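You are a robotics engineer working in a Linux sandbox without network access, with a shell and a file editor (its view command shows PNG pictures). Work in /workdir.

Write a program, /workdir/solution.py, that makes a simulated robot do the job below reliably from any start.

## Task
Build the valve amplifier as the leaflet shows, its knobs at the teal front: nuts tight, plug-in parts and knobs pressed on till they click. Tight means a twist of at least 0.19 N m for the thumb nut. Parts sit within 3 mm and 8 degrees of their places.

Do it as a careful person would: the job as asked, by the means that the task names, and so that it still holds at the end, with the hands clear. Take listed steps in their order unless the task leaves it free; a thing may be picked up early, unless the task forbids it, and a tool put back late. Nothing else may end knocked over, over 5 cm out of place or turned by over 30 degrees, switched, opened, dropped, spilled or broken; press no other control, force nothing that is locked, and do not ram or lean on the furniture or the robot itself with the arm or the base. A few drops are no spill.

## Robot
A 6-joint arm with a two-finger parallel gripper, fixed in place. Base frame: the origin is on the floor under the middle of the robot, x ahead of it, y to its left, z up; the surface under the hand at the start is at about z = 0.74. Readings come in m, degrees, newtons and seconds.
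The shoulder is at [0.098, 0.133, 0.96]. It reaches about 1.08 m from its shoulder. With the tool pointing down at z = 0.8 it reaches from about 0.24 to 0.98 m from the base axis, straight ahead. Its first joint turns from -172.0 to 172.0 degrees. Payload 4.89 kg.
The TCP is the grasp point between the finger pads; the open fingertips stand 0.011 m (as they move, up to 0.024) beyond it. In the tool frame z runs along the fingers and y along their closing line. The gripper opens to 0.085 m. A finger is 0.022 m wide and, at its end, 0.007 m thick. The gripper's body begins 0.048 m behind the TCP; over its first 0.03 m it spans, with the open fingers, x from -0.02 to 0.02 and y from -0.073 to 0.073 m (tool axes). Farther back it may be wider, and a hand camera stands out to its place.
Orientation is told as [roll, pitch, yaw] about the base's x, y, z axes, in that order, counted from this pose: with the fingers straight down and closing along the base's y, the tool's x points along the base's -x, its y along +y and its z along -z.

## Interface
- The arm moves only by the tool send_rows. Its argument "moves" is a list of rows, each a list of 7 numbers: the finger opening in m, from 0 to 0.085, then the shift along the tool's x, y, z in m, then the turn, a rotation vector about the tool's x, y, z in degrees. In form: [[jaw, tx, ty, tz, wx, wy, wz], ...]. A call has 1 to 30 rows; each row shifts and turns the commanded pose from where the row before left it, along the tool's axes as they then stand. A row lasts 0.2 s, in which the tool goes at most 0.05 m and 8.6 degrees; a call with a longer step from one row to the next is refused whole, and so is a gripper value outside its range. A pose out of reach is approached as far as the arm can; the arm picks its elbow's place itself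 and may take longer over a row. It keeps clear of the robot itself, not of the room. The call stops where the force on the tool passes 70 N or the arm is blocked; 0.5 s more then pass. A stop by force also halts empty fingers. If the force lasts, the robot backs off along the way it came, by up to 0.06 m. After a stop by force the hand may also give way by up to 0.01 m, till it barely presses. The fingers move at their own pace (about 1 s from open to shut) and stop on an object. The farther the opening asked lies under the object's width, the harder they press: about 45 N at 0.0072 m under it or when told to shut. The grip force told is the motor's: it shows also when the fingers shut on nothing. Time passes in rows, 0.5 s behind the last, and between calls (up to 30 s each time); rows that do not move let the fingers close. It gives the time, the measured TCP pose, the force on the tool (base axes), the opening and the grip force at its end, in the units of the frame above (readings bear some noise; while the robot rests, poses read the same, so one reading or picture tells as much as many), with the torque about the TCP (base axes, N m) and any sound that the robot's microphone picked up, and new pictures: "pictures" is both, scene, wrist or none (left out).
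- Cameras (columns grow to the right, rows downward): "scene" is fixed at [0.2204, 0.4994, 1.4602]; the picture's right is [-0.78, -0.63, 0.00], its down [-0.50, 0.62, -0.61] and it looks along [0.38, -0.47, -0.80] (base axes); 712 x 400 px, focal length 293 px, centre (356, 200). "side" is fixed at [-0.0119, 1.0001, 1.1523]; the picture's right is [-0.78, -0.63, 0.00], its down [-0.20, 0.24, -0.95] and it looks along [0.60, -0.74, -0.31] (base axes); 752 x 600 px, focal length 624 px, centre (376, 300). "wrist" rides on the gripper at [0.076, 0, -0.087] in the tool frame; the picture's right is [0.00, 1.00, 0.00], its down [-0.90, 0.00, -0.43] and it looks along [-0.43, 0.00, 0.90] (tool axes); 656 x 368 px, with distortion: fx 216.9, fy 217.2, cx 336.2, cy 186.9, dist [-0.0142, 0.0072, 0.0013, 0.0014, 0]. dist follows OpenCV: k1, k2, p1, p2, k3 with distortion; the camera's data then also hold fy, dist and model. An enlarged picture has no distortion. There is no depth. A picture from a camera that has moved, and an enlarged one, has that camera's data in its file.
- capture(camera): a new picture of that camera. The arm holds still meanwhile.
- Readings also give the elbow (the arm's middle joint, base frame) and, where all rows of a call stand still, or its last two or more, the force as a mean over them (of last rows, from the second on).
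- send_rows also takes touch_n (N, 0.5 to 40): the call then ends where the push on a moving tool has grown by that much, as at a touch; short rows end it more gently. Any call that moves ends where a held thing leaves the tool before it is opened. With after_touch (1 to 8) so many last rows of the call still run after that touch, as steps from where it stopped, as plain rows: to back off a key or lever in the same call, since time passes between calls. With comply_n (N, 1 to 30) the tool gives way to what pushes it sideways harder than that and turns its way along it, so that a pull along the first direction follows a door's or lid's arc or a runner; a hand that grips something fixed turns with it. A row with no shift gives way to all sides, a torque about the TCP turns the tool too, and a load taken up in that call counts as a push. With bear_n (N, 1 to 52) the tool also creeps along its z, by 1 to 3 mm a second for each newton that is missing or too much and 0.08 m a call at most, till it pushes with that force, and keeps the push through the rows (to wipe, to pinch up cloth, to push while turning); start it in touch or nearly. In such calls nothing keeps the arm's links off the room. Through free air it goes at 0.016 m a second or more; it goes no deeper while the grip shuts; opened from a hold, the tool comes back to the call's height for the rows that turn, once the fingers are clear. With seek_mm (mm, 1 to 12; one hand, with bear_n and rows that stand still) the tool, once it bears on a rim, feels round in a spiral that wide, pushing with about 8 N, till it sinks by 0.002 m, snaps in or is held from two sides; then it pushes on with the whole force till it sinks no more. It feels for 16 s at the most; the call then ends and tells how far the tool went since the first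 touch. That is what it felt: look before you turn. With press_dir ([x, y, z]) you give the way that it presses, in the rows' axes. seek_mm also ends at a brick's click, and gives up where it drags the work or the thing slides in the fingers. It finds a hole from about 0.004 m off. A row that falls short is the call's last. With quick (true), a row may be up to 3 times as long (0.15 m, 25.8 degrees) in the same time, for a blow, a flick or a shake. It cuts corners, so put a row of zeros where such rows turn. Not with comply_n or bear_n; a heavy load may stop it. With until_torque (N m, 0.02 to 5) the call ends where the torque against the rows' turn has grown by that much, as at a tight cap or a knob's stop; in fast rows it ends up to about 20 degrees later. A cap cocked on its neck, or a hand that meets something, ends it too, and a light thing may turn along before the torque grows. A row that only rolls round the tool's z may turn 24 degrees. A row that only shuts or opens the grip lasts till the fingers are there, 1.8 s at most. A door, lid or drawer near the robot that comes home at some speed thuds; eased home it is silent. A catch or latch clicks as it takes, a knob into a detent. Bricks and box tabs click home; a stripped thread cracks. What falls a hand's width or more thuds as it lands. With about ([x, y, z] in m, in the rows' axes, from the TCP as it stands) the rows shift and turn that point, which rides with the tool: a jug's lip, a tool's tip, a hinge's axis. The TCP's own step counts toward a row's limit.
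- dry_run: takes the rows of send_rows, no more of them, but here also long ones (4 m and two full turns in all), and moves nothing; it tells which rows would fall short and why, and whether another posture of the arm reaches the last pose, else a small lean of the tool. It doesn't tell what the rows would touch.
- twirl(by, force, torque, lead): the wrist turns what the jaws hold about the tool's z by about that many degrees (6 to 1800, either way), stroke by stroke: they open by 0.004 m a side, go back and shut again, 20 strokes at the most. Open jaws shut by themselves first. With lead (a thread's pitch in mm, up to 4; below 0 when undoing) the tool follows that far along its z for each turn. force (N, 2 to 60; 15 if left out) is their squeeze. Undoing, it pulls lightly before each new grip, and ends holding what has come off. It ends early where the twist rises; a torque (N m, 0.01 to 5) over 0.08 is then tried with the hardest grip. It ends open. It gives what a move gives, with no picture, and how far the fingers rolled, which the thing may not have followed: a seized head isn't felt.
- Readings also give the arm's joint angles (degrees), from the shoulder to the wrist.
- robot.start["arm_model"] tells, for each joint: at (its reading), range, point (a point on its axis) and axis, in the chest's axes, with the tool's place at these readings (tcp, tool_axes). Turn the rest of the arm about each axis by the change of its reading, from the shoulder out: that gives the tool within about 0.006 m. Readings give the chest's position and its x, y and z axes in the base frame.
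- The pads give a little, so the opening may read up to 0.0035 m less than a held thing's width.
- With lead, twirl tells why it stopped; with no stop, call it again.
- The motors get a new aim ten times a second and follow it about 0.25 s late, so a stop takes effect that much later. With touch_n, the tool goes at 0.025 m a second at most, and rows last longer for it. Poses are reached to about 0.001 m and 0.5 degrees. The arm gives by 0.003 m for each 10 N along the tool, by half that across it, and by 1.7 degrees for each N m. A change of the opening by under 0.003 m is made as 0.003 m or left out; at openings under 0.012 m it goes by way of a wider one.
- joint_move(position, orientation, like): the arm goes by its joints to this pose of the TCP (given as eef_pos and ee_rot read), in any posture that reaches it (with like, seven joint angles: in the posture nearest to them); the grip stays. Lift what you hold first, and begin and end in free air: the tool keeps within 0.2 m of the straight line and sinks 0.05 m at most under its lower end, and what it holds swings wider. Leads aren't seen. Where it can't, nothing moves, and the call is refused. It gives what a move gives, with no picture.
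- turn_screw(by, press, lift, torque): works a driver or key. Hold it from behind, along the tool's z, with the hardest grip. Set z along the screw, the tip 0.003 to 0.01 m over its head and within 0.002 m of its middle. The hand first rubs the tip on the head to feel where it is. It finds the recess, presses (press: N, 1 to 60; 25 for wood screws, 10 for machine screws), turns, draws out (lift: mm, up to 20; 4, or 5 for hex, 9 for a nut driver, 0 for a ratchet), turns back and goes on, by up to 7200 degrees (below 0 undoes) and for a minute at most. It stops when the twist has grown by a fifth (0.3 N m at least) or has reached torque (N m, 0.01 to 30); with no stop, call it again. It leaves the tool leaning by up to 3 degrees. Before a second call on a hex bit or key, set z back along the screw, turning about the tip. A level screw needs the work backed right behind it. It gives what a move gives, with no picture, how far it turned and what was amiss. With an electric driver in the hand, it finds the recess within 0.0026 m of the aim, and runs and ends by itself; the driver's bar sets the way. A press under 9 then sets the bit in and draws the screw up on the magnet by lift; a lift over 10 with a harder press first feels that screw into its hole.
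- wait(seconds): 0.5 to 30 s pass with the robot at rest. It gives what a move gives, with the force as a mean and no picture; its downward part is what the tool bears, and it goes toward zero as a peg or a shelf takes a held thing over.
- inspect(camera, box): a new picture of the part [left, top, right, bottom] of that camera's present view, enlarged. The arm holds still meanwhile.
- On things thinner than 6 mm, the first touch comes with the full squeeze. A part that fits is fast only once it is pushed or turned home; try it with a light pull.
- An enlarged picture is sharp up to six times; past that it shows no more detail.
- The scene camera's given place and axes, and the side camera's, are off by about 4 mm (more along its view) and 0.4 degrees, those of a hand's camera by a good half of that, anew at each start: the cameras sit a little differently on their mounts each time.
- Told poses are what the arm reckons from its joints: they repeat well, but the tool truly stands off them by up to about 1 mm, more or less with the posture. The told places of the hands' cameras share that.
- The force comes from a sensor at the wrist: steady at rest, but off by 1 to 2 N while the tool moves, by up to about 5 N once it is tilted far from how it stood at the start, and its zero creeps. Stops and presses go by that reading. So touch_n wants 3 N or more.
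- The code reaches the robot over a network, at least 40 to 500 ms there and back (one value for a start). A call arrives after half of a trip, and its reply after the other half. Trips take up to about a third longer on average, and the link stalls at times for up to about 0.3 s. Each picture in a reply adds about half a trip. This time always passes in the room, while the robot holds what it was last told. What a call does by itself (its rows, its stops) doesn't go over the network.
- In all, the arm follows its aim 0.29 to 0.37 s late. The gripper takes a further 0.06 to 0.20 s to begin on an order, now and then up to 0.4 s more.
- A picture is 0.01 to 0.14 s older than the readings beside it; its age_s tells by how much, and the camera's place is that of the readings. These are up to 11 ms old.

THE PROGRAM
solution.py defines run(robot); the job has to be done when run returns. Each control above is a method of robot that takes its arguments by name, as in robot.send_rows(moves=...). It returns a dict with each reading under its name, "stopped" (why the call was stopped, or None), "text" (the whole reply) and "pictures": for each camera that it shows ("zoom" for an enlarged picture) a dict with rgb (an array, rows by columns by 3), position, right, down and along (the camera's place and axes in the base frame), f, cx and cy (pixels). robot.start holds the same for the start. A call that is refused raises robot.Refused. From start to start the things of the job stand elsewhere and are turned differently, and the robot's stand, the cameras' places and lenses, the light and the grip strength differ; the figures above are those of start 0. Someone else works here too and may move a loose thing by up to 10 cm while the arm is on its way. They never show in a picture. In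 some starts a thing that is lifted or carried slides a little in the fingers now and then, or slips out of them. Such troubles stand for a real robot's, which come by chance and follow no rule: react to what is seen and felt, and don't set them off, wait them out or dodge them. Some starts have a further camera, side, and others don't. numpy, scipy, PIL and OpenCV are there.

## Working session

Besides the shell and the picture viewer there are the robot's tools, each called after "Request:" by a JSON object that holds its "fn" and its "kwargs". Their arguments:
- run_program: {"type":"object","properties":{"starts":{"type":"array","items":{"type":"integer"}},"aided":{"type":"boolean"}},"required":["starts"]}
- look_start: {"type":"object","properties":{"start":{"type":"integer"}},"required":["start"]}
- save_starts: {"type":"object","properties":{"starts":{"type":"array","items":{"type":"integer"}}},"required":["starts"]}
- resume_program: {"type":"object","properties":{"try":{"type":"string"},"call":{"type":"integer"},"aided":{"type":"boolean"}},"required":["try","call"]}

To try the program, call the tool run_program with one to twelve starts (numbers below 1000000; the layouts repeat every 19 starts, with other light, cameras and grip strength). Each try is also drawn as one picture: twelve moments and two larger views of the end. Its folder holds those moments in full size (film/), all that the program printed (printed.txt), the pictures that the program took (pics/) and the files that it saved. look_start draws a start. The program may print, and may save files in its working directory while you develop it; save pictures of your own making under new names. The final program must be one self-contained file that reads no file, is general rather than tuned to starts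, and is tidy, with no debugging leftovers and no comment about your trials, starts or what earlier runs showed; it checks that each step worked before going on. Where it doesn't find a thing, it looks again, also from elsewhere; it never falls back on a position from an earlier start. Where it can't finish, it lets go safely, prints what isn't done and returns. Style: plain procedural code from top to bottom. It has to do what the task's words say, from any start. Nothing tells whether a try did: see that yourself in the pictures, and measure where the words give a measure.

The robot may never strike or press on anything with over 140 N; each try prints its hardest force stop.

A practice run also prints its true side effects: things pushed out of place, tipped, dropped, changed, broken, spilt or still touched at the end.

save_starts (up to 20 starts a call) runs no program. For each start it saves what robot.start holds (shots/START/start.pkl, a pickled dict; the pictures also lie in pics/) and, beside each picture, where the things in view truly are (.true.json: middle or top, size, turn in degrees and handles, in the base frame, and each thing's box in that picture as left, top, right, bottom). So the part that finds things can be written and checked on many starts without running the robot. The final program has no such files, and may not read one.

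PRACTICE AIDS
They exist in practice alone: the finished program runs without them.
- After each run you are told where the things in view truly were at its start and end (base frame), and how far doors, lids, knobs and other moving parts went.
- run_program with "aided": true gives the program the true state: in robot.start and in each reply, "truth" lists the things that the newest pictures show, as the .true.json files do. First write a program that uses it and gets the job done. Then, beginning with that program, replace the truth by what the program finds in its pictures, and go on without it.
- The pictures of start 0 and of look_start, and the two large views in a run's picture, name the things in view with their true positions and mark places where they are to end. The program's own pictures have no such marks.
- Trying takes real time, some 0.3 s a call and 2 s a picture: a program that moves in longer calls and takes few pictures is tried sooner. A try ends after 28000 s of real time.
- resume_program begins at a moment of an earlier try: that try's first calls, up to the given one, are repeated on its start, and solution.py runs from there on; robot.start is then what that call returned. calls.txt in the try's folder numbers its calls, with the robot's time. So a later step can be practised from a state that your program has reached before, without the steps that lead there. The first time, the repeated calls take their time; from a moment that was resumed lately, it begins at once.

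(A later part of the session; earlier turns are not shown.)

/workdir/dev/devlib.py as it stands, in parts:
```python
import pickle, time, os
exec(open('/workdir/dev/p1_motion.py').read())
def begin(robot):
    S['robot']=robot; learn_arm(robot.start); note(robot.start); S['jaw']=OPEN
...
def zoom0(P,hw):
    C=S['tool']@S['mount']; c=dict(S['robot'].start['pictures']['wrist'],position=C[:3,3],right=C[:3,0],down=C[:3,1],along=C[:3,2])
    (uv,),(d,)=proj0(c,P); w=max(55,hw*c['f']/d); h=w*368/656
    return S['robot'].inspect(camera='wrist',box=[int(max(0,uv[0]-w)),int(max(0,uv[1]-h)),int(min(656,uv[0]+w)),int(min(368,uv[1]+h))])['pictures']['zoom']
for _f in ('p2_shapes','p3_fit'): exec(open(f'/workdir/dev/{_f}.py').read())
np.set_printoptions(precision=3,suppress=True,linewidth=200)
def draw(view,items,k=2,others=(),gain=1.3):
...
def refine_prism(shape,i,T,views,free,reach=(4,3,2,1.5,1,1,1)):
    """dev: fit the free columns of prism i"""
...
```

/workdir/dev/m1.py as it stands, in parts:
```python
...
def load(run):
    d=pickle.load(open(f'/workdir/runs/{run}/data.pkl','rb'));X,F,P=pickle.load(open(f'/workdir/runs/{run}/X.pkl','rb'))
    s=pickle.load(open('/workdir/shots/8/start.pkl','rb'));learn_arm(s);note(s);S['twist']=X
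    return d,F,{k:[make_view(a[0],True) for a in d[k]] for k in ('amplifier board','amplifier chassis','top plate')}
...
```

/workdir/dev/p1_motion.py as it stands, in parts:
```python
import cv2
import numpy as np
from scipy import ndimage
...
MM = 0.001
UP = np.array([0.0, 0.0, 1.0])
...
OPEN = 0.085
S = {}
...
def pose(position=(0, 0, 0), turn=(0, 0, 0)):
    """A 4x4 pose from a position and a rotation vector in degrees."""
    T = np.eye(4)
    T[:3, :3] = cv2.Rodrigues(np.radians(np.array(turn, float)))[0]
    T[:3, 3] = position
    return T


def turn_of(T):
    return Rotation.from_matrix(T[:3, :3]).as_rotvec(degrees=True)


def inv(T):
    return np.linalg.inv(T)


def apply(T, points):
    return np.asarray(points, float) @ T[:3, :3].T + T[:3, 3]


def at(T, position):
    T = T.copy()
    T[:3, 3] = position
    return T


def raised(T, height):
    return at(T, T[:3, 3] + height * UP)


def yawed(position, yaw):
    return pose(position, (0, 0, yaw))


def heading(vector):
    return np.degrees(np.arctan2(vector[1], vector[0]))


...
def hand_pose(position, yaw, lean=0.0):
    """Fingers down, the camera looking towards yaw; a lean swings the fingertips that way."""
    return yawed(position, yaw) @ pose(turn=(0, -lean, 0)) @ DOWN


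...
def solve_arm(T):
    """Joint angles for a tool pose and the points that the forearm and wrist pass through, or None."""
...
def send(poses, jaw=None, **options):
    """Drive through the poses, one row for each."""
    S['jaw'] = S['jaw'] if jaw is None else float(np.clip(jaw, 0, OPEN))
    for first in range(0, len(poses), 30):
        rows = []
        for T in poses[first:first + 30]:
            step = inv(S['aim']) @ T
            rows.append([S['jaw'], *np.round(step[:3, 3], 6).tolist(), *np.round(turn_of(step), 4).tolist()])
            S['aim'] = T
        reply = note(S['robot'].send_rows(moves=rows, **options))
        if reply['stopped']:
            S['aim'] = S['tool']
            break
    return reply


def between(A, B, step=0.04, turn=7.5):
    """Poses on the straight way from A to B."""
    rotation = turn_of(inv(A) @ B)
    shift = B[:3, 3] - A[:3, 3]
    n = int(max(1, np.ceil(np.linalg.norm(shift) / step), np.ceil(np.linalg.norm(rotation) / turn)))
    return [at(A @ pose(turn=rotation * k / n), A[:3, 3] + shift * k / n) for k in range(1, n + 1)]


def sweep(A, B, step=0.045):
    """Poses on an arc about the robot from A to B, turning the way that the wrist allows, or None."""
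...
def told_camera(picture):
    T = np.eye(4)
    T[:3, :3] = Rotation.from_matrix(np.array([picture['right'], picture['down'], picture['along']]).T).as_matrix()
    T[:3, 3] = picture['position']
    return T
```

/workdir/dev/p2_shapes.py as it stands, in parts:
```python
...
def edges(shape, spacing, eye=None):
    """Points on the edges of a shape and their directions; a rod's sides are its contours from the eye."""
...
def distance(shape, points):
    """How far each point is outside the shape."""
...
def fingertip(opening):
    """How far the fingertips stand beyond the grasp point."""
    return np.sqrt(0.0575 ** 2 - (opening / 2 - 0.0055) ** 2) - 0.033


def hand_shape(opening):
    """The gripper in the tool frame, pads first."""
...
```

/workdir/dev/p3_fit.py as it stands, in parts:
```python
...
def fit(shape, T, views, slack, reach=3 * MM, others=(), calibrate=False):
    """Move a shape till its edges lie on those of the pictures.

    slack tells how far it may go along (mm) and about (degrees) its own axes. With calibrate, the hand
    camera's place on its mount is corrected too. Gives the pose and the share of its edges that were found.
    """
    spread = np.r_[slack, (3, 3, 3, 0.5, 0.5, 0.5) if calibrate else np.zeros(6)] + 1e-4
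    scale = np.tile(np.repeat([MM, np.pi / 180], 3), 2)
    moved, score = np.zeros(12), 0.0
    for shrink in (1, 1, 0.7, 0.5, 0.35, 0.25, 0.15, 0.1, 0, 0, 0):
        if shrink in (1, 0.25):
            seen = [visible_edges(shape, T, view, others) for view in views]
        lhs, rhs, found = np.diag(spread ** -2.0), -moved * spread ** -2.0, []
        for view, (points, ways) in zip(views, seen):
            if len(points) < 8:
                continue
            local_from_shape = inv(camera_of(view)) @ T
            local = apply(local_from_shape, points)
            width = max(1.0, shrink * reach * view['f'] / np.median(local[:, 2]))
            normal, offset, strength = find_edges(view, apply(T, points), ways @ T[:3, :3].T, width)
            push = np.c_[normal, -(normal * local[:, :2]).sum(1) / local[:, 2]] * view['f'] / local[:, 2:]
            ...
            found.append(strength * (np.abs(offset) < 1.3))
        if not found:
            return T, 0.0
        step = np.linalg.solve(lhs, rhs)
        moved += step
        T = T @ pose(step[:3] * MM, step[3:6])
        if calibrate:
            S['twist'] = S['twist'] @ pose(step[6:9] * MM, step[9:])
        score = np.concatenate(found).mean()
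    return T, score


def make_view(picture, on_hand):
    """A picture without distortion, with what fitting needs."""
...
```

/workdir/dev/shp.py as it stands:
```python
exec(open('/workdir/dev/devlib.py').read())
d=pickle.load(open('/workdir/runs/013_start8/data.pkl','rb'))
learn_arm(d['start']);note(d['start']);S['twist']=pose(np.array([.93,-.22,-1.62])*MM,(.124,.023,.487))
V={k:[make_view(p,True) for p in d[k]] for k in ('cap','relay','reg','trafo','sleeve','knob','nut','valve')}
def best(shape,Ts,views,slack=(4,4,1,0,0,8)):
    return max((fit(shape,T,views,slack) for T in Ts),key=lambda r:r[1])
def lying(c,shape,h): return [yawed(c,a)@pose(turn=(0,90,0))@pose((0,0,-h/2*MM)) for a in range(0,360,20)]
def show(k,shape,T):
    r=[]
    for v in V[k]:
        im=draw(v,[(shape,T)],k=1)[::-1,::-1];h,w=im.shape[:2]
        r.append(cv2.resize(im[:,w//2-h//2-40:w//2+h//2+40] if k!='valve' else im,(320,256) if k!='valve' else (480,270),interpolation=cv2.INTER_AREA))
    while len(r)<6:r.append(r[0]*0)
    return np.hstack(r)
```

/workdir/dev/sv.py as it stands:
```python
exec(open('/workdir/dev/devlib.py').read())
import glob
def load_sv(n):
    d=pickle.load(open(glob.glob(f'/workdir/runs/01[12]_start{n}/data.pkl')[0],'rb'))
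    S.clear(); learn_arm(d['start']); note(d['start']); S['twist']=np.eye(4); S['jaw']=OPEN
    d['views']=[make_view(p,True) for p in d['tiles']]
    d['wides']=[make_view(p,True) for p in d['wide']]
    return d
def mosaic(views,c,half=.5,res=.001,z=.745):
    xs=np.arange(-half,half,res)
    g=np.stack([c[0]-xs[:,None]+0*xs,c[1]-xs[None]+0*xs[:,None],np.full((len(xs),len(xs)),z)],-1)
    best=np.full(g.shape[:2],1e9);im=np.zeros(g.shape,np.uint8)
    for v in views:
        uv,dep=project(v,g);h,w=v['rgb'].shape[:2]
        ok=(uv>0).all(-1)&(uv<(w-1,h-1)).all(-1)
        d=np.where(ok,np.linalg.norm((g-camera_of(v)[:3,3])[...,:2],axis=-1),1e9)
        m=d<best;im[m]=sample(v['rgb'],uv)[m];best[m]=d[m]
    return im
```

View /tmp/a.png

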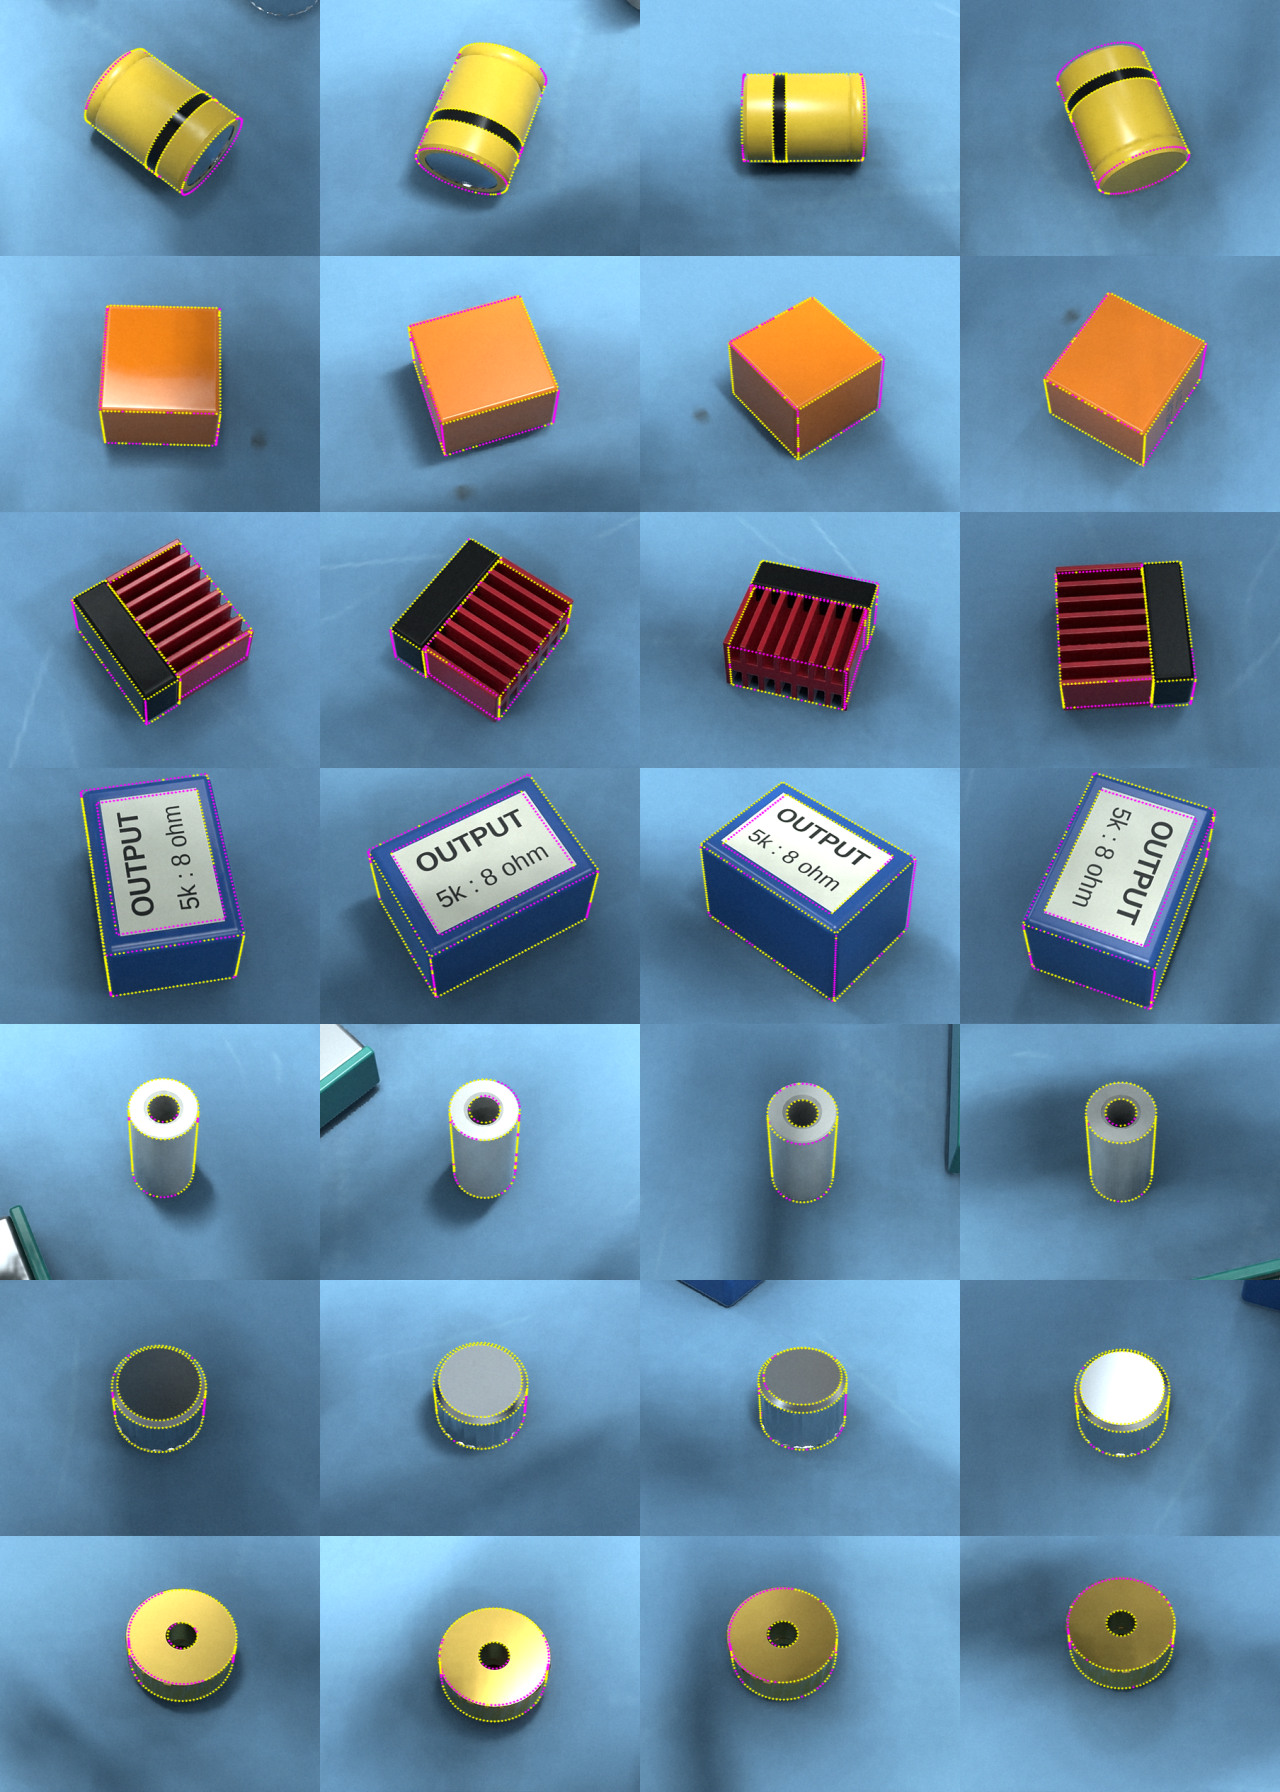

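```bash
cd /workdir; python3 - <<'E'
exec(open('/workdir/dev/shp.py').read())
P=pickle.load(open('/tmp/P.pkl','rb'))
free={'cap':['btw','btw'],'relay':['btwd'],'reg':['btwd','twd'],'trafo':['btwd','xytwd'],'sleeve':['btw','tw'],'knob':['btw','tw'],'nut':['btw','tw'],'valve':['btwd','xytw','xytw']}
for k,(sh,T,s) in P.items():
    print(k)
    if k in('knob','nut','sleeve','trafo','valve'):
        dz=T[2,3]-.7404; T=at(T,T[:3,3]-dz*UP); sh=sh.copy(); sh[:,3:5]+=dz
    for i,f in enumerate(free[k]): sh=refine_prism(sh,i,T,V[k],f,reach=(4,3,2,1.5,1,1,1))
    T,s=fit(sh,T,V[k],(1,1,1,1,1,1),1*MM);print('  ->',round(s,2),T[:3,3]*1000)
    P[k]=sh,T,s
pickle.dump(P,open('/tmp/P2.pkl','wb'))
E
ls runs/006_start6/pics | head -30; ls runs/005_start6/pics | wc -l
```

```text
cap
0 rod [ 0.    0.   -0.04 28.11 21.7  21.7 ] w 0.46
1 rod [ 0.    0.   18.56 21.49 21.93 21.93] w 0.68
  -> 0.64 [438.11  411.687 751.996]
relay
0 box [ 0.    0.    0.27 25.71 19.36 26.73] w 0.54
  -> 0.66 [316.569 437.734 750.574]
reg
0 box [ 0.    0.    0.09  8.89 15.22 29.53] w 0.55
1 box [ 0.    0.    9.   28.95 15.46 28.1 ] w 0.43
  -> 0.64 [508.088 628.219 748.331]
trafo
0 box [ 0.    0.    1.1  27.75 41.02 29.11] w 0.5
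1 box [-0.01 -0.24 28.58 28.58 34.   21.99] w 0.77
  -> 0.71 [580.5   531.78  740.375]
sleeve
0 rod [ 0.    0.    0.67 34.01 14.99 14.99] w 0.74
000_scene.json
000_scene.png
000_side.json
000_side.png
000_wrist.json
000_wrist.png
002_wrist.json
002_wrist.png
004_zoom.json
004_zoom.png
006_wrist.json
006_wrist.png
007_zoom.json
007_zoom.png
010_wrist.json
010_wrist.png
011_zoom.json
011_zoom.png
013_wrist.json
013_wrist.png
015_zoom.json
015_zoom.png
017_wrist.json
017_wrist.png
019_zoom.json
019_zoom.png
138Traceback (most recent call last):
  File "<stdin>", line 8, in <module>
  File "<string>", line 39, in refine_prism
    return _nx.concatenate(arrs, 0, dtype=dtype, casting=casting)
           ~~~~~~~~~~~~~~~^^^^^^^^^^^^^^^^^^^^^^^^^^^^^^^^^^^^^^^
ValueError: need at least one array to concatenate
```

```bash
cd /workdir; python3 - <<'E'
exec(open('/workdir/dev/shp.py').read())
P=pickle.load(open('/tmp/P.pkl','rb'))
free={'sleeve':['btw','w'],'knob':['btw','tw'],'nut':['btw','w'],'valve':['btwd','xyw','xyw']}
for k in free:
    sh,T,s=P[k]
    print(k)
    dz=T[2,3]-.7404; T=at(T,T[:3,3]-dz*UP); sh=sh.copy(); sh[:,3:5]+=dz
    for i,f in enumerate(free[k]):
        if i and 't' not in f: sh[i,3:5]=sh[0,4]
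        sh=refine_prism(sh,i,T,V[k],f,reach=(4,3,2,1.5,1,1,1))
    T,s=fit(sh,T,V[k],(1,1,1,1,1,1),1*MM);print('  ->',round(s,2),T[:3,3]*1000)
    P[k]=sh,T,s
sh,T,s=P['valve']
va=np.array([rod(0,0,0,54,22),rod(0,0,44,48,19)])
items=[(sh,T)]
for x in (-27,27):
    Tv,s=fit(va,T@pose((x*MM,0,5*MM)),V['valve'],(1,1,.1,2,2,0),1.5*MM,others=[(sh,T)]);print(s,(inv(T)@Tv)[:3,3]*1000,turn_of(inv(T)@Tv));items.append((va,Tv))
cv2.imwrite('/tmp/a.png',np.vstack([np.hstack([draw(v,items,k=1,gain=1)[::-1,::-1][:368] for v in V['valve'][i:i+2]]) for i in (1,3)]))
E
```

```text
sleeve
0 rod [ 0.    0.    0.67 34.01 14.99 14.99] w 0.74
1 rod [ 0.    0.   34.01 34.01  6.8   6.8 ] w 0.61
  -> 0.85 [458.062 192.426 740.312]
knob
0 rod [ 0.    0.    1.38 15.51 21.01 21.01] w 0.71
1 rod [ 0.    0.   16.75 16.75 18.61 18.61] w 0.78
  -> 0.83 [552.952 467.873 740.401]
nut
0 rod [ 0.    0.    4.36 13.6  24.47 24.47] w 0.68
1 rod [ 0.    0.   13.6  13.6   6.83  6.83] w 0.77
  -> 0.8 [450.91   80.111 740.367]
valve
0 box [ 0.    0.    0.85 21.4  89.52 35.62] w 0.75
1 rod [-26.88  -0.03  21.4   21.4   23.3   23.3 ] w 0.69
2 rod [26.84  0.1  21.4  21.4  23.32 23.32] w 0.68
  -> 0.88 [689.719  42.37  740.39 ]
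0.7863303 [-26.894  -0.104   4.967] [-0.353 -0.041 -0.001]
0.7981579 [26.953  0.035  4.976] [-0.116 -0.046 -0.   ]
```

View /tmp/a.png

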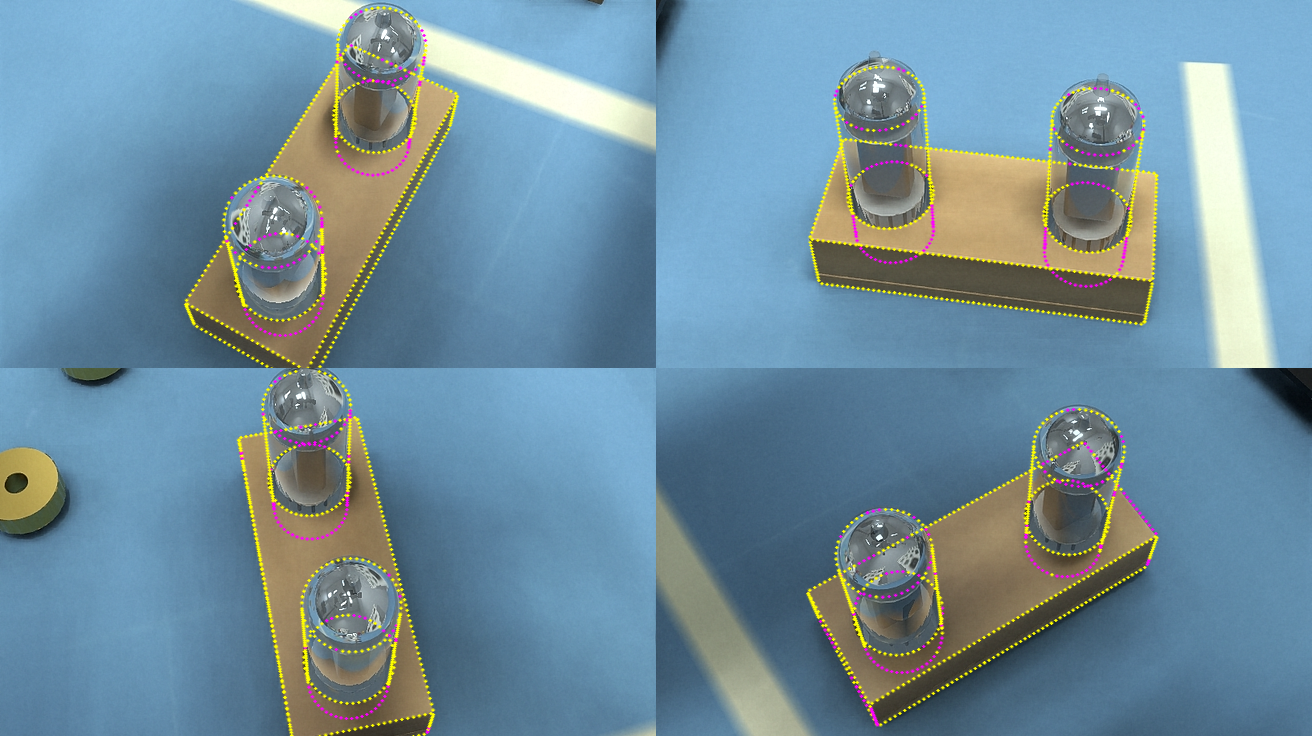

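```bash
cd /workdir; cat > dev/p4_parts.py <<'E'


# ---------------------------------------------------------------- the kit (mm; the front is towards -y)

STUDS = [(-81, -48), (81, -48), (-81, 48), (81, 48)]
SHAFTS = [(-36, -39), (0, -39), (36, -39)]
SOCKETS = [(-25, -1), (25, -1)]
CANS = [(-50, 33), (50, 33)]
FRAMES = {'transformer': (0, 37, 42, 30), 'relay': (-65, -9, 20, 27), 'regulator': (65, -9, 16, 30)}

SHAPE = {kind: np.array(prisms) for kind, prisms in {
    'chassis': [box(0, 0, 1, 16, 188.6, 122.6), box(0, -63.3, 1, 12, 189.6, 3)]
               + [rod(x, y, *size) for x, y in STUDS for size in ((16, 21.5, 10), (21.5, 69.5, 6), (71, 71, 4))],
    'board': [box(0, 0, -1.7, -0.3, 179.6, 115.6)]
             + [rod(x, y, 0, 0, 8.2) for x, y in STUDS]
             + [rod(x, y, *size) for x, y in CANS for size in ((0, 5, 27.6), (5, 5, 22.8))]
             + [box(x, y, low, 5, w + rim, d + rim) for x, y, w, d in FRAMES.values() for low, rim in ((0, 5.6), (5, 0.8))]
             + [rod(x, y, *size) for x, y in SOCKETS for size in ((0, 21, 26.8), (21, 21, 23))]
             + [box(x, y, 0, 9.5, 16, 16) for x, y in SHAFTS]
             + [rod(x, y, *size) for x, y in SHAFTS for size in ((9.5, 48.3, 6), (49.5, 49.5, 4.2))],
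    'plate': [box(0, 0, -2.7, -0.3, 189.6, 123.6), box(0, 32, 0, 18, 56, 16), box(0, -59, 0, 0, 186, 3.2)]
             + [rod(x, y, 0, 0, size) for places, size in ((STUDS, 7.4), (SHAFTS, 9), (SOCKETS, 26)) for x, y in places],
    'capacitor': [rod(0, 0, 0, 28.1, 21.7), rod(0, 0, 18.5, 21.5, 21.95)],
    'transformer': [box(0, 0, 0.8, 27.7, 41.1, 29.1), box(0, -0.2, 28.5, 28.5, 34, 22)],
    'regulator': [box(0, 0, 0.1, 8.9, 15.4, 29.5), box(0, 0, 9, 29, 15.4, 28.1)],
    'relay': [box(0, 0, 0.3, 25.7, 19.4, 26.6)],
    'sleeve': [rod(0, 0, 0.4, 34, 15), rod(0, 0, 34, 34, 6.8)],
    'nut': [rod(0, 0, 4.2, 13.6, 24.4), rod(0, 0, 13.6, 13.6, 6.8)],
    'knob': [rod(0, 0, 1.2, 15.4, 21), rod(0, 0, 16.6, 16.6, 18.6)],
    'valve': [rod(0, 0, 17, 54, 22), rod(0, 0, 44, 48, 19)],
    'holder': [box(0, 0, 0.6, 21.5, 89.6, 35.6), rod(-27, 0, 21.5, 21.5, 23.3), rod(27, 0, 21.5, 21.5, 23.3)],
}.items()}
E
sed -i "s/for _f in ('p2_shapes','p3_fit')/for _f in ('p2_shapes','p3_fit','p4_parts')/" dev/devlib.py
python3 - <<'E'
exec(open('/workdir/dev/devlib.py').read())
for n in (5,8):
    d=pickle.load(open(f'runs/010_start{n}/data.pkl','rb'));print(type(d),d.keys() if isinstance(d,dict) else len(d))
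    for k in d:
        v=d[k];print(k,type(v),len(v), (v[0].keys() if isinstance(v[0],dict) else type(v[0])) if isinstance(v,list) else '')
    break
E
sed -n 1,12p dev/m1.py
```

```text
<class 'dict'> dict_keys(['truth', 'M', 'amplifier chassis', 'amplifier board', 'top plate'])
truth <class 'list'> 16 dict_keys(['name', 'centre', 'size', 'yaw', 'tilt', 'foot_top_z'])
M <class 'list'> 35 <class 'numpy.ndarray'>
amplifier chassis <class 'list'> 12 <class 'tuple'>
amplifier board <class 'list'> 11 <class 'tuple'>
top plate <class 'list'> 12 <class 'tuple'>
exec(open('/workdir/dev/devlib.py').read())
def load(run):
    d=pickle.load(open(f'/workdir/runs/{run}/data.pkl','rb'));X,F,P=pickle.load(open(f'/workdir/runs/{run}/X.pkl','rb'))
    s=pickle.load(open('/workdir/shots/8/start.pkl','rb'));learn_arm(s);note(s);S['twist']=X
    return d,F,{k:[make_view(a[0],True) for a in d[k]] for k in ('amplifier board','amplifier chassis','top plate')}
def strength(views,T,p,w):
    out=[]
    for v in views:
        P=apply(T,p);uv=project(v,P)[0];al=unit(project(v,P+1e-4*(w@T[:3,:3].T))[0]-uv);n=al[:,::-1]*(1,-1)
        g=np.linalg.norm(sample(v['smooth'],uv+.5*n)-sample(v['smooth'],uv-.5*n),axis=1)
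        ok=np.all((uv>2)&(uv<[650,365]),1)
        out.append(np.sqrt(g[ok]))
```

```bash
cd /workdir; python3 - <<'E'
exec(open('/workdir/dev/m1.py').read())
for n in (5,8):
    d,F,V=load(f'010_start{n}');X=S['twist'].copy()
    print('ref',X[:3,3]*1000,turn_of(X))
    S['twist']=np.eye(4)
    tr={t['name']:t for t in d['truth']}
    T0={k:yawed((*tr[nm]['centre'][:2],z),tr[nm]['yaw']) for k,nm,z in(('chassis','amplifier chassis',.74),('board','amplifier board',.756),('plate','top plate',.757))}
    VV={'chassis':V['amplifier chassis'],'board':V['amplifier board'],'plate':V['top plate']}
    for k in ('board','plate','chassis'):
        S['twist']=np.eye(4);t=time.time()
        T,s=fit(SHAPE[k],T0[k],VV[k],(5,5,3,1,1,3),4*MM,calibrate=True)
        T,s=fit(SHAPE[k],T,VV[k],(5,5,3,1,1,3),1.5*MM,calibrate=True)
        print(k,round(s,2),S['twist'][:3,3]*1000,turn_of(S['twist']),T[:3,3]*1000,T[:2,2]*57.3,round(time.time()-t,1))
        T0[k]=T
    S['twist']=X
    for k in T0: T0[k],s=fit(SHAPE[k],T0[k],VV[k],(5,5,3,1,1,3),1.5*MM);print(k,s,T0[k][:3,3]*1000,T0[k][:2,2]*57.3)
    if n==8:
        sh=SHAPE['chassis']
        for i,f in ((0,'btwd'),(1,'ybtwd'),(2,'xytw'),(3,'xytw'),(6,'xytw'),(9,'xytw'),(12,'xytw')): sh=refine_prism(sh,i,T0['chassis'],VV['chassis'],f,(2,1.5,1,1,1))
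        sh=SHAPE['plate']
        for i,f in ((0,'btwd'),(1,'xytwd')): sh=refine_prism(sh,i,T0['plate'],VV['plate'],f,(2,1.5,1,1,1))
cv2.imwrite('/tmp/a.png',np.vstack([np.hstack([draw(VV[k][i],[(SHAPE[k],T0[k])],k=1,gain=1.2)[::-1,::-1][:368] for i in (1,5)]) for k in T0]))
E
```

```text
0.949268 [0.722 0.46  0.757] [  0.      0.    -85.788]
outline [(-0.5, -0.5, 1.06)]
hole [(8.4, -0.5, 1.45)]
C [(22.0, 0.5, 1.22), (28.0, 1.0, 1.17), (24.2, 7.0, 1.13), (26.0, 5.5, 1.07), (27.0, 4.5, 1.07)]
T [(0.2, 0.5, 1.16), (6.8, 2.0, 1.13), (0.8, 4.5, 1.06), (2.0, 7.5, 0.93), (3.8, 7.0, 0.92)]
K [(5.0, 5.5, 0.97), (7.2, 3.0, 0.97), (3.8, 7.0, 0.97), (1.0, 5.5, 0.94), (-0.8, 1.5, 0.92)]
U [(0.8, 5.0, 1.61), (5.5, 5.0, 1.54), (3.5, 2.0, 1.41), (1.5, -0.5, 1.22)]
V [(24.5, 20.5, 1.2), (27.0, 16.5, 1.1), (25.0, 12.0, 1.07), (25.5, 1.5, 1.04), (13.5, 0.5, 0.99), (14.0, 4.5, 0.98), (25.5, 6.0, 0.98), (13.0, 7.5, 0.95)]
pot [(15.5, 9.5, 1.11), (16.0, 1.5, 0.94)]
shaft [(4.2, 49.5, 1.2), (4.8, 46.5, 1.12), (5.8, 48.0, 1.09)]
[49.8  32.7   1.21] [-49.8   32.9    1.11] [ 0.2  36.9   1.29] [-65.    -9.     1.28] [65.2  -9.1   1.72] [  0.   -39.2    1.07] [ 36.4  -39.2    1.08] [-36.2 -39.2   1. ] [81.2  47.8   1.04] [-81.   -48.2    0.98] ref [0.372 1.293 1.835] [-0.075  0.039 -0.271]
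board 0.81 [0.567 0.913 2.173] [-0.137 -0.036 -0.113] [672.579 509.116 755.913] [0.028 0.08 ] 1.5
plate 0.84 [1.269 0.98  2.024] [-0.158 -0.159 -0.18 ] [734.713 304.144 757.191] [0.134 0.073] 0.7
chassis 0.75 [0.572 1.425 1.303] [-0.091 -0.111  0.15 ] [455.562 322.461 740.799] [ 0.084 -0.081] 0.8
chassis 0.74706906 [455.557 322.495 740.329] [ 0.101 -0.035]
board 0.8098085 [672.587 509.09  756.173] [0.01  0.094]
plate 0.8426924 [734.711 304.079 757.231] [0.027 0.1  ]
ref [ 0.929 -0.223 -1.619] [0.124 0.023 0.487]
board 0.91 [ 0.942 -0.803 -1.724] [0.   0.05 0.36] [722.391 459.771 756.689] [-0.14  -0.127] 1.6
plate 0.89 [ 0.138 -0.259 -1.375] [ 0.132  0.346 -0.274] [735.394 253.805 757.668] [-0.02   0.018] 0.8
chassis 0.81 [ 1.037  0.875 -2.935] [0.341 0.088 0.024] [558.443 289.957 741.112] [-0.089 -0.252] 0.8
chassis 0.8401226 [558.916 290.261 740.862] [-0.53  -0.346]
board 0.912496 [722.403 459.785 756.821] [-0.034 -0.096]
plate 0.88642013 [735.335 253.828 757.813] [-0.048 -0.073]
0 box [  0.     0.    -2.65  16.4  188.06 122.55] w 0.84
1 box [  0.   -63.2    2.38  10.03 190.22   3.27] w 0.75
2 rod [-80.83 -48.25  16.    22.84   9.97   9.97] w 0.8
3 rod [-80.84 -48.05  21.5   69.81   5.62   5.62] w 0.85
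6 rod [ 80.83 -48.14  21.5   70.38   5.55   5.55] w 0.72
9 rod [-80.88  47.82  21.5   69.16   5.45   5.45] w 0.74
12 rod [81.18 47.86 21.5  69.54  5.46  5.46] w 0.8
0 box [  0.     0.    -3.48  -0.24 189.66 123.82] w 0.93
1 box [-0.08 31.16  0.   18.19 53.25 14.81] w 0.69
```

```bash
cd /workdir; python3 - <<'E'
import re
s=open('dev/p4_parts.py').read()
s=s.replace("box(0, 0, 1, 16, 188.6, 122.6), box(0, -63.3, 1, 12, 189.6, 3)","box(0, 0, 0, 16.2, 188.3, 122.5), box(0, -63.2, 1.5, 10.5, 190, 3.2)")
s=s.replace("((16, 21.5, 10), (21.5, 69.5, 6), (71, 71, 4))","((16.2, 22.5, 10), (22.5, 69.7, 5.7), (71, 71, 4))")
s=s.replace("box(0, 0, -2.7, -0.3, 189.6, 123.6), box(0, 32, 0, 18, 56, 16)","box(0, 0, -3, -0.25, 189.65, 123.8), box(0, 31.6, 0, 18, 55, 15.4)")
s+='''SOLID = {kind: shape[shape[:, 4] > shape[:, 3]] for kind, shape in SHAPE.items()}
SOLID['valve'] = np.array([rod(0, 0, 0, 68, 22)])
SOLID['nut'] = np.array([rod(0, 0, 0, 13.6, 24.4)])

ROUND = ('capacitor', 'sleeve', 'nut', 'knob', 'valve')

# Where a part is held: x, y and height of the fingertips, and its widths along x and y there.
GRIP = {
    'board': [(x, y, 6, 26.8, 26.8) for x, y in SOCKETS], 'plate': [(0, 32, 3, 56, 16)],
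    'capacitor': [(0, 0, 12, 22, 22)], 'transformer': [(0, 0, 11, 42, 30)], 'regulator': [(0, 0, 12, 16, 28.5)],
    'relay': [(0, 0, 10, 20, 27)], 'sleeve': [(0, 0, 17, 15, 15)], 'nut': [(0, 0, 3.5, 24.4, 24.4)],
    'knob': [(0, 0, 4, 21, 21)], 'valve': [(0, 0, 40, 22, 22)],
}
'''
open('dev/p4_parts.py','w').write(s)
s=open('dev/p1_motion.py').read()
s=s.replace("import cv2\n","import functools\nimport itertools\n\nimport cv2\n")
s=s.replace('''            S['aim'] = S['tool']
            break
    return reply
''','''            break
    miss = inv(S['aim']) @ S['tool']
    if reply['stopped'] or 'bear_n' in options or np.linalg.norm(miss[:3, 3]) > 1.3 * MM or np.linalg.norm(turn_of(miss)) > 0.8:
        S['aim'] = S['tool']
    else:
        S['aim'] = S['aim'] @ pose(0.25 * miss[:3, 3], 0.25 * turn_of(miss))
    return reply
''')
open('dev/p1_motion.py','w').write(s)
E
cat > dev/p5_plan.py <<'E'


# ---------------------------------------------------------------- keeping clear

@functools.lru_cache(500)
def outline(key):
    """Points on the edges of a shape, the middle of these and their greatest distance from it."""
    points = edges(np.frombuffer(key).reshape(-1, 7), 4 * MM)[0]
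    middle = (points.min(0) + points.max(0)) / 2
    return points, middle, np.linalg.norm(points - middle, axis=1).max()


def gap(shape, T, others):
    """The least distance from a shape to the others, up to 30 mm."""
    points, middle, radius = outline(shape.tobytes())
    least, back = 30 * MM, inv(T)
    for other, U in others:
        theirs, centre, size = outline(other.tobytes())
        relative = back @ U
        if distance(shape, apply(relative, [centre]))[0] < size + least:
            mine = apply(inv(relative), points)
            mine = mine[np.linalg.norm(mine - centre, axis=1) < size + least]
            least = min(least, distance(shape, apply(relative, theirs)).min(), distance(other, mine).min(initial=1))
    return least


def lowest(shape, T):
    """How high the lowest point of a shape is above the table."""
    return apply(T, outline(shape.tobytes())[0])[:, 2].min() - S['table']


def standing(*left_out):
    """All that stands on the table."""
    return [(SOLID[t['kind']], t['T']) for t in S['things'] if all(t is not o for o in left_out)] + S['clutter']


def room(T, opening, others):
    """The room round the hand and arm in a pose; below zero where the pose can't be taken."""
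    arm = solve_arm(T)
    if arm is None:
        return -1.0
    hand = hand_shape(round(opening, 4))
    links = min([(arm[1][:, 2] - S['table']).min()] + [distance(shape, apply(inv(U), arm[1])).min() for shape, U in S['tall']])
    return min(links - 0.085, lowest(hand[2:], T) - 2 * MM, gap(hand[:6], T, others), gap(hand[6:], T, others) - 4 * MM)


def travel(goal, jaw=None):
    """Rise, swing over everything and come down to the goal."""
    held = S['held']
    bodies = [(hand_shape(OPEN if held is None else round(S['reply']['width'], 3)), np.eye(4))]
    if held is not None:
        bodies.append((SOLID[held['kind']], S['grip']))
    others = standing(held)
    for height in (0.0, 0.06, 0.1, 0.14, 0.2, 0.3):
        ends = [raised(T, max(0, height - min(lowest(shape, T @ G) for shape, G in bodies))) for T in (S['aim'], goal)]
        way = sweep(*ends)
        if way is None:
            continue
        checked = [P for A, B in zip([ends[0]] + way, way) for P in between(A, B, 0.02, 10)]
        near = len(checked) < 3
        if all(solve_arm(P) is not None for P in way) and all(
                min(gap(shape, P @ G, others), lowest(shape, P @ G)) > (0.003 if near else 0.015)
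                for P in checked for shape, G in bodies):
            poses = between(S['aim'], ends[0]) * (ends[0][2, 3] > S['aim'][2, 3]) + way
            return send(poses + between(ends[1], goal) * (ends[1][2, 3] > goal[2, 3]), jaw)
    return None


# ---------------------------------------------------------------- looking

def look(point, size):
    """An enlarged wrist picture of what lies within size of a point."""
    lens = S['robot'].start['pictures']['wrist']
    local = apply(inv(S['tool'] @ S['mount'] @ S['twist']), point)
    middle = local[:2] / local[2] * lens['f'] + (lens['cx'], lens['cy'])
    frame = np.array(lens['rgb'].shape[1::-1])
    half = np.minimum(max(45, size * lens['f'] / local[2]), frame / 2)
    middle = np.clip(middle, half, frame - half)
    reply = S['robot'].inspect(camera='wrist', box=[int(v) for v in (*(middle - half), *(middle + half))])
    return make_view(reply['pictures']['zoom'], True)


def look_at(thing, margin=15 * MM):
    points, middle, radius = outline(SOLID[thing['kind']].tobytes())
    return look(apply(thing['T'], middle), radius + margin)


def viewpoint(point, yaw, lean, height):
    """The hand's pose that puts the camera this high above a point and aims it there."""
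    T = hand_pose((0, 0, 0), yaw, lean)
    camera = T @ S['mount']
    ray = camera[:3, 2] - 0.1 * camera[:3, 1]
    return at(T, point + ray * height / ray[2] - camera[:3, 3])


# ---------------------------------------------------------------- choosing grasps

def upright(T):
    return T[2, 2] > 0.9


def grasps(thing, leans):
    """Ways to hold a part as it lies: the hand's pose in the part's frame, the width and the lean."""
    kind, T = thing['kind'], thing['T']
    for x, y, tip, *widths in GRIP[kind]:
        top = SOLID[kind][:, 4].max()
        if upright(T):
            angles = range(0, 360, 15 if kind in ROUND or kind == 'board' else 90)
            ways = [(yawed((0, 0, 0), a)[:3, 0], widths[a // 90 % 2]) for a in angles]
            up, point = UP, np.array([x, y, tip + 7]) * MM
        else:
            up, point = np.round(T[2, :3]), np.array([0, 0, top / 2])
            sizes = (*np.multiply(widths, MM), top)
            ways = [(sign * np.eye(3)[k], sizes[k] / MM) for k in range(3) for sign in (-1, 1) if up[k] == 0]
        for (closing, width), lean in itertools.product(ways, leans):
            G = np.eye(4)
            G[:3, :3] = np.array([np.cross(up, closing), closing, -up]).T
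            G = at(G, point) @ pose(turn=(0, lean, 0)) @ pose((0, 0, 7 * MM - fingertip(width * MM)))
            yield G, width * MM, lean


def clear_of_floor(kind, G, width, *attitudes):
    """Shift a grasp so that the pads stay above what the part rests on, in each attitude."""
    pads = apply(G, outline(hand_shape(round(width, 4))[:2].tobytes())[0])
    solid = outline(SOLID[kind].tobytes())[0]
    for T in attitudes:
        up = np.round(T[2, :3])
        floor = 0 if up[2] == 1 else (solid @ up).min()
        G = at(G, G[:3, 3] + up * max(0, floor + 2.5 * MM - (pads @ up).min()))
    return G


def turned_to(T, G, goal, yaws):
    return [goal @ yawed((0, 0, 0), yaw) for yaw in yaws]


def plan(thing, goals, leans, least=1.5 * MM):
    """The best grasp that takes a part from where it is to one of the goals, which come with a cost each."""
    kind, T = thing['kind'], thing['T']
    others = standing(thing)
    own = [(SOLID[kind], T)]
    options = []
    for G, width, lean in grasps(thing, leans):
        G = clear_of_floor(kind, G, width, T, goals[0][0])
        if solve_arm(raised(T @ G, 0.1)) is None:
            continue
        free = min(room(T @ G, width + 14 * MM, others), gap(hand_shape(round(width + 14 * MM, 4))[6:], T @ G, own) - 2 * MM)
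        if free > least:
            options += [(cost + abs(lean) / 20 + 12 * MM / free, G, width, goal) for goal, cost in goals if abs((goal @ G)[2, 1]) < 0.2]
    best = (np.inf,)
    for cost, G, width, goal in sorted(options, key=lambda option: option[0]):
        if cost + 0.4 > best[0]:
            break
        if solve_arm(raised(goal @ G, 0.09)) is not None:
            free = room(goal @ G, width + 8 * MM, others)
            if free > least and cost + 12 * MM / free < best[0]:
                best = cost + 12 * MM / free, G, width, goal
    return best[1:] or None
E
sed -i "s/'p4_parts')/'p4_parts','p5_plan')/" dev/devlib.py
cat >> dev/devlib.py <<'E'
KIND={'amplifier chassis':'chassis','amplifier board':'board','top plate':'plate','spacer sleeve':'sleeve','transformer':'transformer','speaker relay':'relay','finned regulator':'regulator','can capacitor':'capacitor','radio valve':'valve','control knob':'knob'}
def seed(truth):
    S.update(things=[],clutter=[],tall=[],held=None,table=.7404,twist=np.eye(4))
    for t in truth:
        k=KIND.get(t['name'])
        if k is None: continue
        c=np.array(t['centre'])
        if t['tilt']>45: T=yawed(c,t['yaw']+180)@pose(turn=(0,90,0))@pose((0,0,-t['size'][2]/2))
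        else: T=yawed((*c[:2],t['foot_top_z'][0]+{'board':.002,'plate':.003}.get(k,0)+.0004),t['yaw'])
        if k=='chassis': T=T@pose((0,.0015,0))
        S['things'].append({'kind':k,'T':T})
def one(k,i=0): return [t for t in S['things'] if t['kind']==k][i]
def fmt(T): return f"{np.round(T[:3,3]*1000,1)} {np.round(turn_of(T),1)}"
def rep(tag,r):
    print(tag,'|',r['stopped'],'| z',round(r['eef_pos'][2]*1000,1),'F',np.round(r['contact_force'],1),'w',round(r['width']*1000,1),'g',r['grip_force'],{k:r[k] for k in r if k not in('eef_pos','ee_rot','contact_force','ft_torque','width','grip_force','joint angles','stopped','text','pictures','elbow','chest position','chest axes','truth','clock')} or '')
E
python3 - <<'E'
exec(open('/workdir/dev/sv.py').read())
for n in range(19):
    d=load_sv(n);seed(d['truth'])
    b=one('board');goal=one('chassis')['T']@pose((0,0,.0235))
    t=time.time();p=plan(b,[(goal,0)],(0,-10,10,-20,20,-30,30,-38,38))
    print(n,None if p is None else (np.round(p[0][:3,3]*1000),round(np.degrees(np.arccos(-p[0][2,2]))),round(heading(p[0][:3,1]))),round(time.time()-t,1))
E
```

```text
0 (array([25., -4., 30.]), 10, 0) 0.3
1 None 0.1
2 (array([-25.,  -1.,  30.]), 0, 0) 0.7
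3 (array([-25.,  -1.,  30.]), 0, 0) 0.9
4 (array([-25.,  -1.,  30.]), 0, 180) 0.7
5 (array([25., -1., 30.]), 0, 0) 0.8
6 (array([25., -4., 30.]), 10, 180) 0.4
7 (array([26., -4., 30.]), 10, -165) 0.3
8 (array([-25.,  -1.,  30.]), 0, 0) 0.8
9 (array([26., -4., 30.]), 10, -165) 0.2
10 None 0.1
11 (array([-25.,  -1.,  30.]), 0, 180) 0.7
12 (array([-25.,  -1.,  30.]), 0, 0) 0.6
13 (array([-27.,   5.,  29.]), 20, -165) 0.2
14 (array([-28.,   4.,  29.]), 20, -150) 0.2
15 (array([25., -7., 29.]), 20, 180) 0.2
16 (array([-25.,  -1.,  30.]), 0, 0) 0.7
17 (array([-25.,  -1.,  30.]), 0, 0) 0.4
18 (array([-25.,  -1.,  30.]), 0, 0) 0.6
```

```bash
cd /workdir; python3 - <<'E'
s=open('dev/p3_fit.py').read()
s=s.replace('''    spread = np.r_[slack, (3, 3, 3, 0.5, 0.5, 0.5) if calibrate else np.zeros(6)] + 1e-4
''','''    prior = np.diag((np.r_[slack, np.zeros(6)] + 1e-4) ** -2.0)
    if calibrate:
        prior[6:, 6:] = S['certainty']
''')
s=s.replace("lhs, rhs, found = np.diag(spread ** -2.0), -moved * spread ** -2.0, []","lhs, rhs, found = prior.copy(), -prior @ moved, []")
s=s.replace('''        score = np.concatenate(found).mean()
''','''        score = np.concatenate(found).mean()
    if calibrate:
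        S['certainty'] = np.linalg.inv(np.linalg.inv(lhs)[6:, 6:])
''')
open('dev/p3_fit.py','w').write(s)
s=open('dev/p5_plan.py').read()
s=s.replace('''    return make_view(reply['pictures']['zoom'], True)
''','''    S['looks'] += 1
    change = inv(S['tool'] @ S['mount']) @ told_camera(reply['pictures']['zoom'])
    S['mount'] = S['mount'] @ pose(change[:3, 3] / S['looks'], turn_of(change) / S['looks'])
    return make_view(reply['pictures']['zoom'], True)
''')
open('dev/p5_plan.py','w').write(s)
s=open('dev/devlib.py').read()
s=s.replace("table=.7404,twist=np.eye(4))","table=.7404,twist=np.eye(4),looks=1,certainty=np.diag(np.repeat([2,.4],3)**-2.))")
s+='''
def snap(name,view,items,others=(),k=1):
    cv2.imwrite(name+'.png',draw(view,items,k=k,others=others,gain=1.2)[::-1,::-1])
def calib(th):
    views=[];P=th['T'][:3,3];az=heading(P-S['shoulder'])
    for yaw,lean,h in ((-150,-10,.22),(-80,10,.2),(0,-20,.3),(0,15,.18),(80,10,.2),(150,-10,.22)):
        if travel(viewpoint(P,az+yaw,lean,h)) is None: print('no view',yaw);continue
        views.append(look_at(th))
    c=S['certainty']
    for reach in (4,1.5):
        S['certainty']=c
        th['T'],s=fit(SHAPE[th['kind']],th['T'],views,(5,5,3,1,1,3),reach*MM,calibrate=True)
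    print('calib',round(s,2),np.round(S['twist'][:3,3]*1000,2),np.round(turn_of(S['twist']),2),fmt(th['T']))
def in_hand(th,tag,slack=(3,3,3,4,4,4)):
    th['T']=S['tool']@S['grip']
    v=look_at(th,8*MM)
    T,s=fit(SHAPE[th['kind']],v['tool']@S['grip'],[v],slack,2*MM)
    new=inv(v['tool'])@T;d=new@inv(S['grip']);c=outline(SOLID[th['kind']].tobytes())[1]
    print(tag,'inhand',round(s,2),'shift(tool)',np.round((apply(new,c)-apply(S['grip'],c))*1000,2),'turn',np.round(turn_of(d),2))
    snap(tag,v,[(SHAPE[th['kind']],T)])
    return new
def xpick(th,G,width,tag):
    travel(raised(th['T']@G,.06),OPEN)
    v=look_at(th);T=th['T']
    sl=np.abs(T[:3,:3].T)@(4,4,0) ,np.abs(T[:3,:3].T)@(0,0,0 if th['kind'] in ROUND and upright(T) else 5)
    th['T'],s=fit(SHAPE[th['kind']],T,[v],np.r_[sl],others=standing(th))
    print(tag,'prefit',round(s,2),np.round((th['T']-T)[:3,3]*1000,1))
    send(between(S['aim'],raised(th['T']@G,.035)),width+14*MM)
    r=send(between(S['aim'],th['T']@G),touch_n=6)
    if r['stopped']: rep('down',r)
    S['grip']=inv(S['tool'])@th['T']
    r=send([S['aim']],0);rep('shut',r)
    S['held']=th
    in_hand(th,tag+'_0')
    r=send(between(S['aim'],raised(S['aim'],.04),.01));rep('lift',r)
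'''
open('dev/devlib.py','w').write(s)
E
cat > solution.py <<'E'
exec(open('/workdir/dev/devlib.py').read())
def run(robot):
    begin(robot); seed(robot.start['truth'])
    b,c=one('board'),one('chassis')
    calib(b)
    goal=c['T']@pose((0,0,.0245))
    G,w,_=plan(b,[(goal,0)],(0,))
    travel(raised(goal@G,.08));v=look_at(c);c['T'],s=fit(SHAPE['chassis'],c['T'],[v],(4,4,0,0,0,3));print('chassis',s,fmt(c['T']));snap('ch',v,[(SHAPE['chassis'],c['T'])])
    xpick(b,G,w,'b')
    S['grip']=in_hand(b,'b_1')
    goal=c['T']@pose((0,0,.0245))
    travel(raised(goal,.06)@inv(S['grip']))
    S['grip']=in_hand(b,'b_2')
    send([raised(goal,.053)@inv(S['grip'])])
    print('err',fmt(inv(raised(goal,.053))@S['tool']@S['grip']))
    for k in range(3):
        r=send(between(S['aim'],raised(goal,-.004)@inv(S['grip'])),touch_n=6);rep('down',r)
        print('at',fmt(inv(c['T'])@S['tool']@S['grip']))
        break
    S['grip']=in_hand(b,'b_3');print('at',fmt(inv(c['T'])@S['tool']@S['grip']))
    b['T']=S['tool']@S['grip']
    rep('open',send([S['aim']],w+.01));S['held']=None
    send(between(S['aim'],raised(S['aim'],.08),.02),OPEN*0+w+.01)
    send([S['aim']],OPEN)
    v=look_at(b);b['T'],s=fit(SHAPE['board'],b['T'],[v],(3,3,3,2,2,2));print('board',s,fmt(inv(c['T'])@b['T']));snap('b_4',v,[(SHAPE['board'],b['T']),(SHAPE['chassis'],c['T'])])
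    calib(b)
    print('board',fmt(inv(c['T'])@b['T']))
    pickle.dump({k:S[k] for k in S if k not in('robot','reply')},open('S.pkl','wb'))
E
```

```text
(no output)
```

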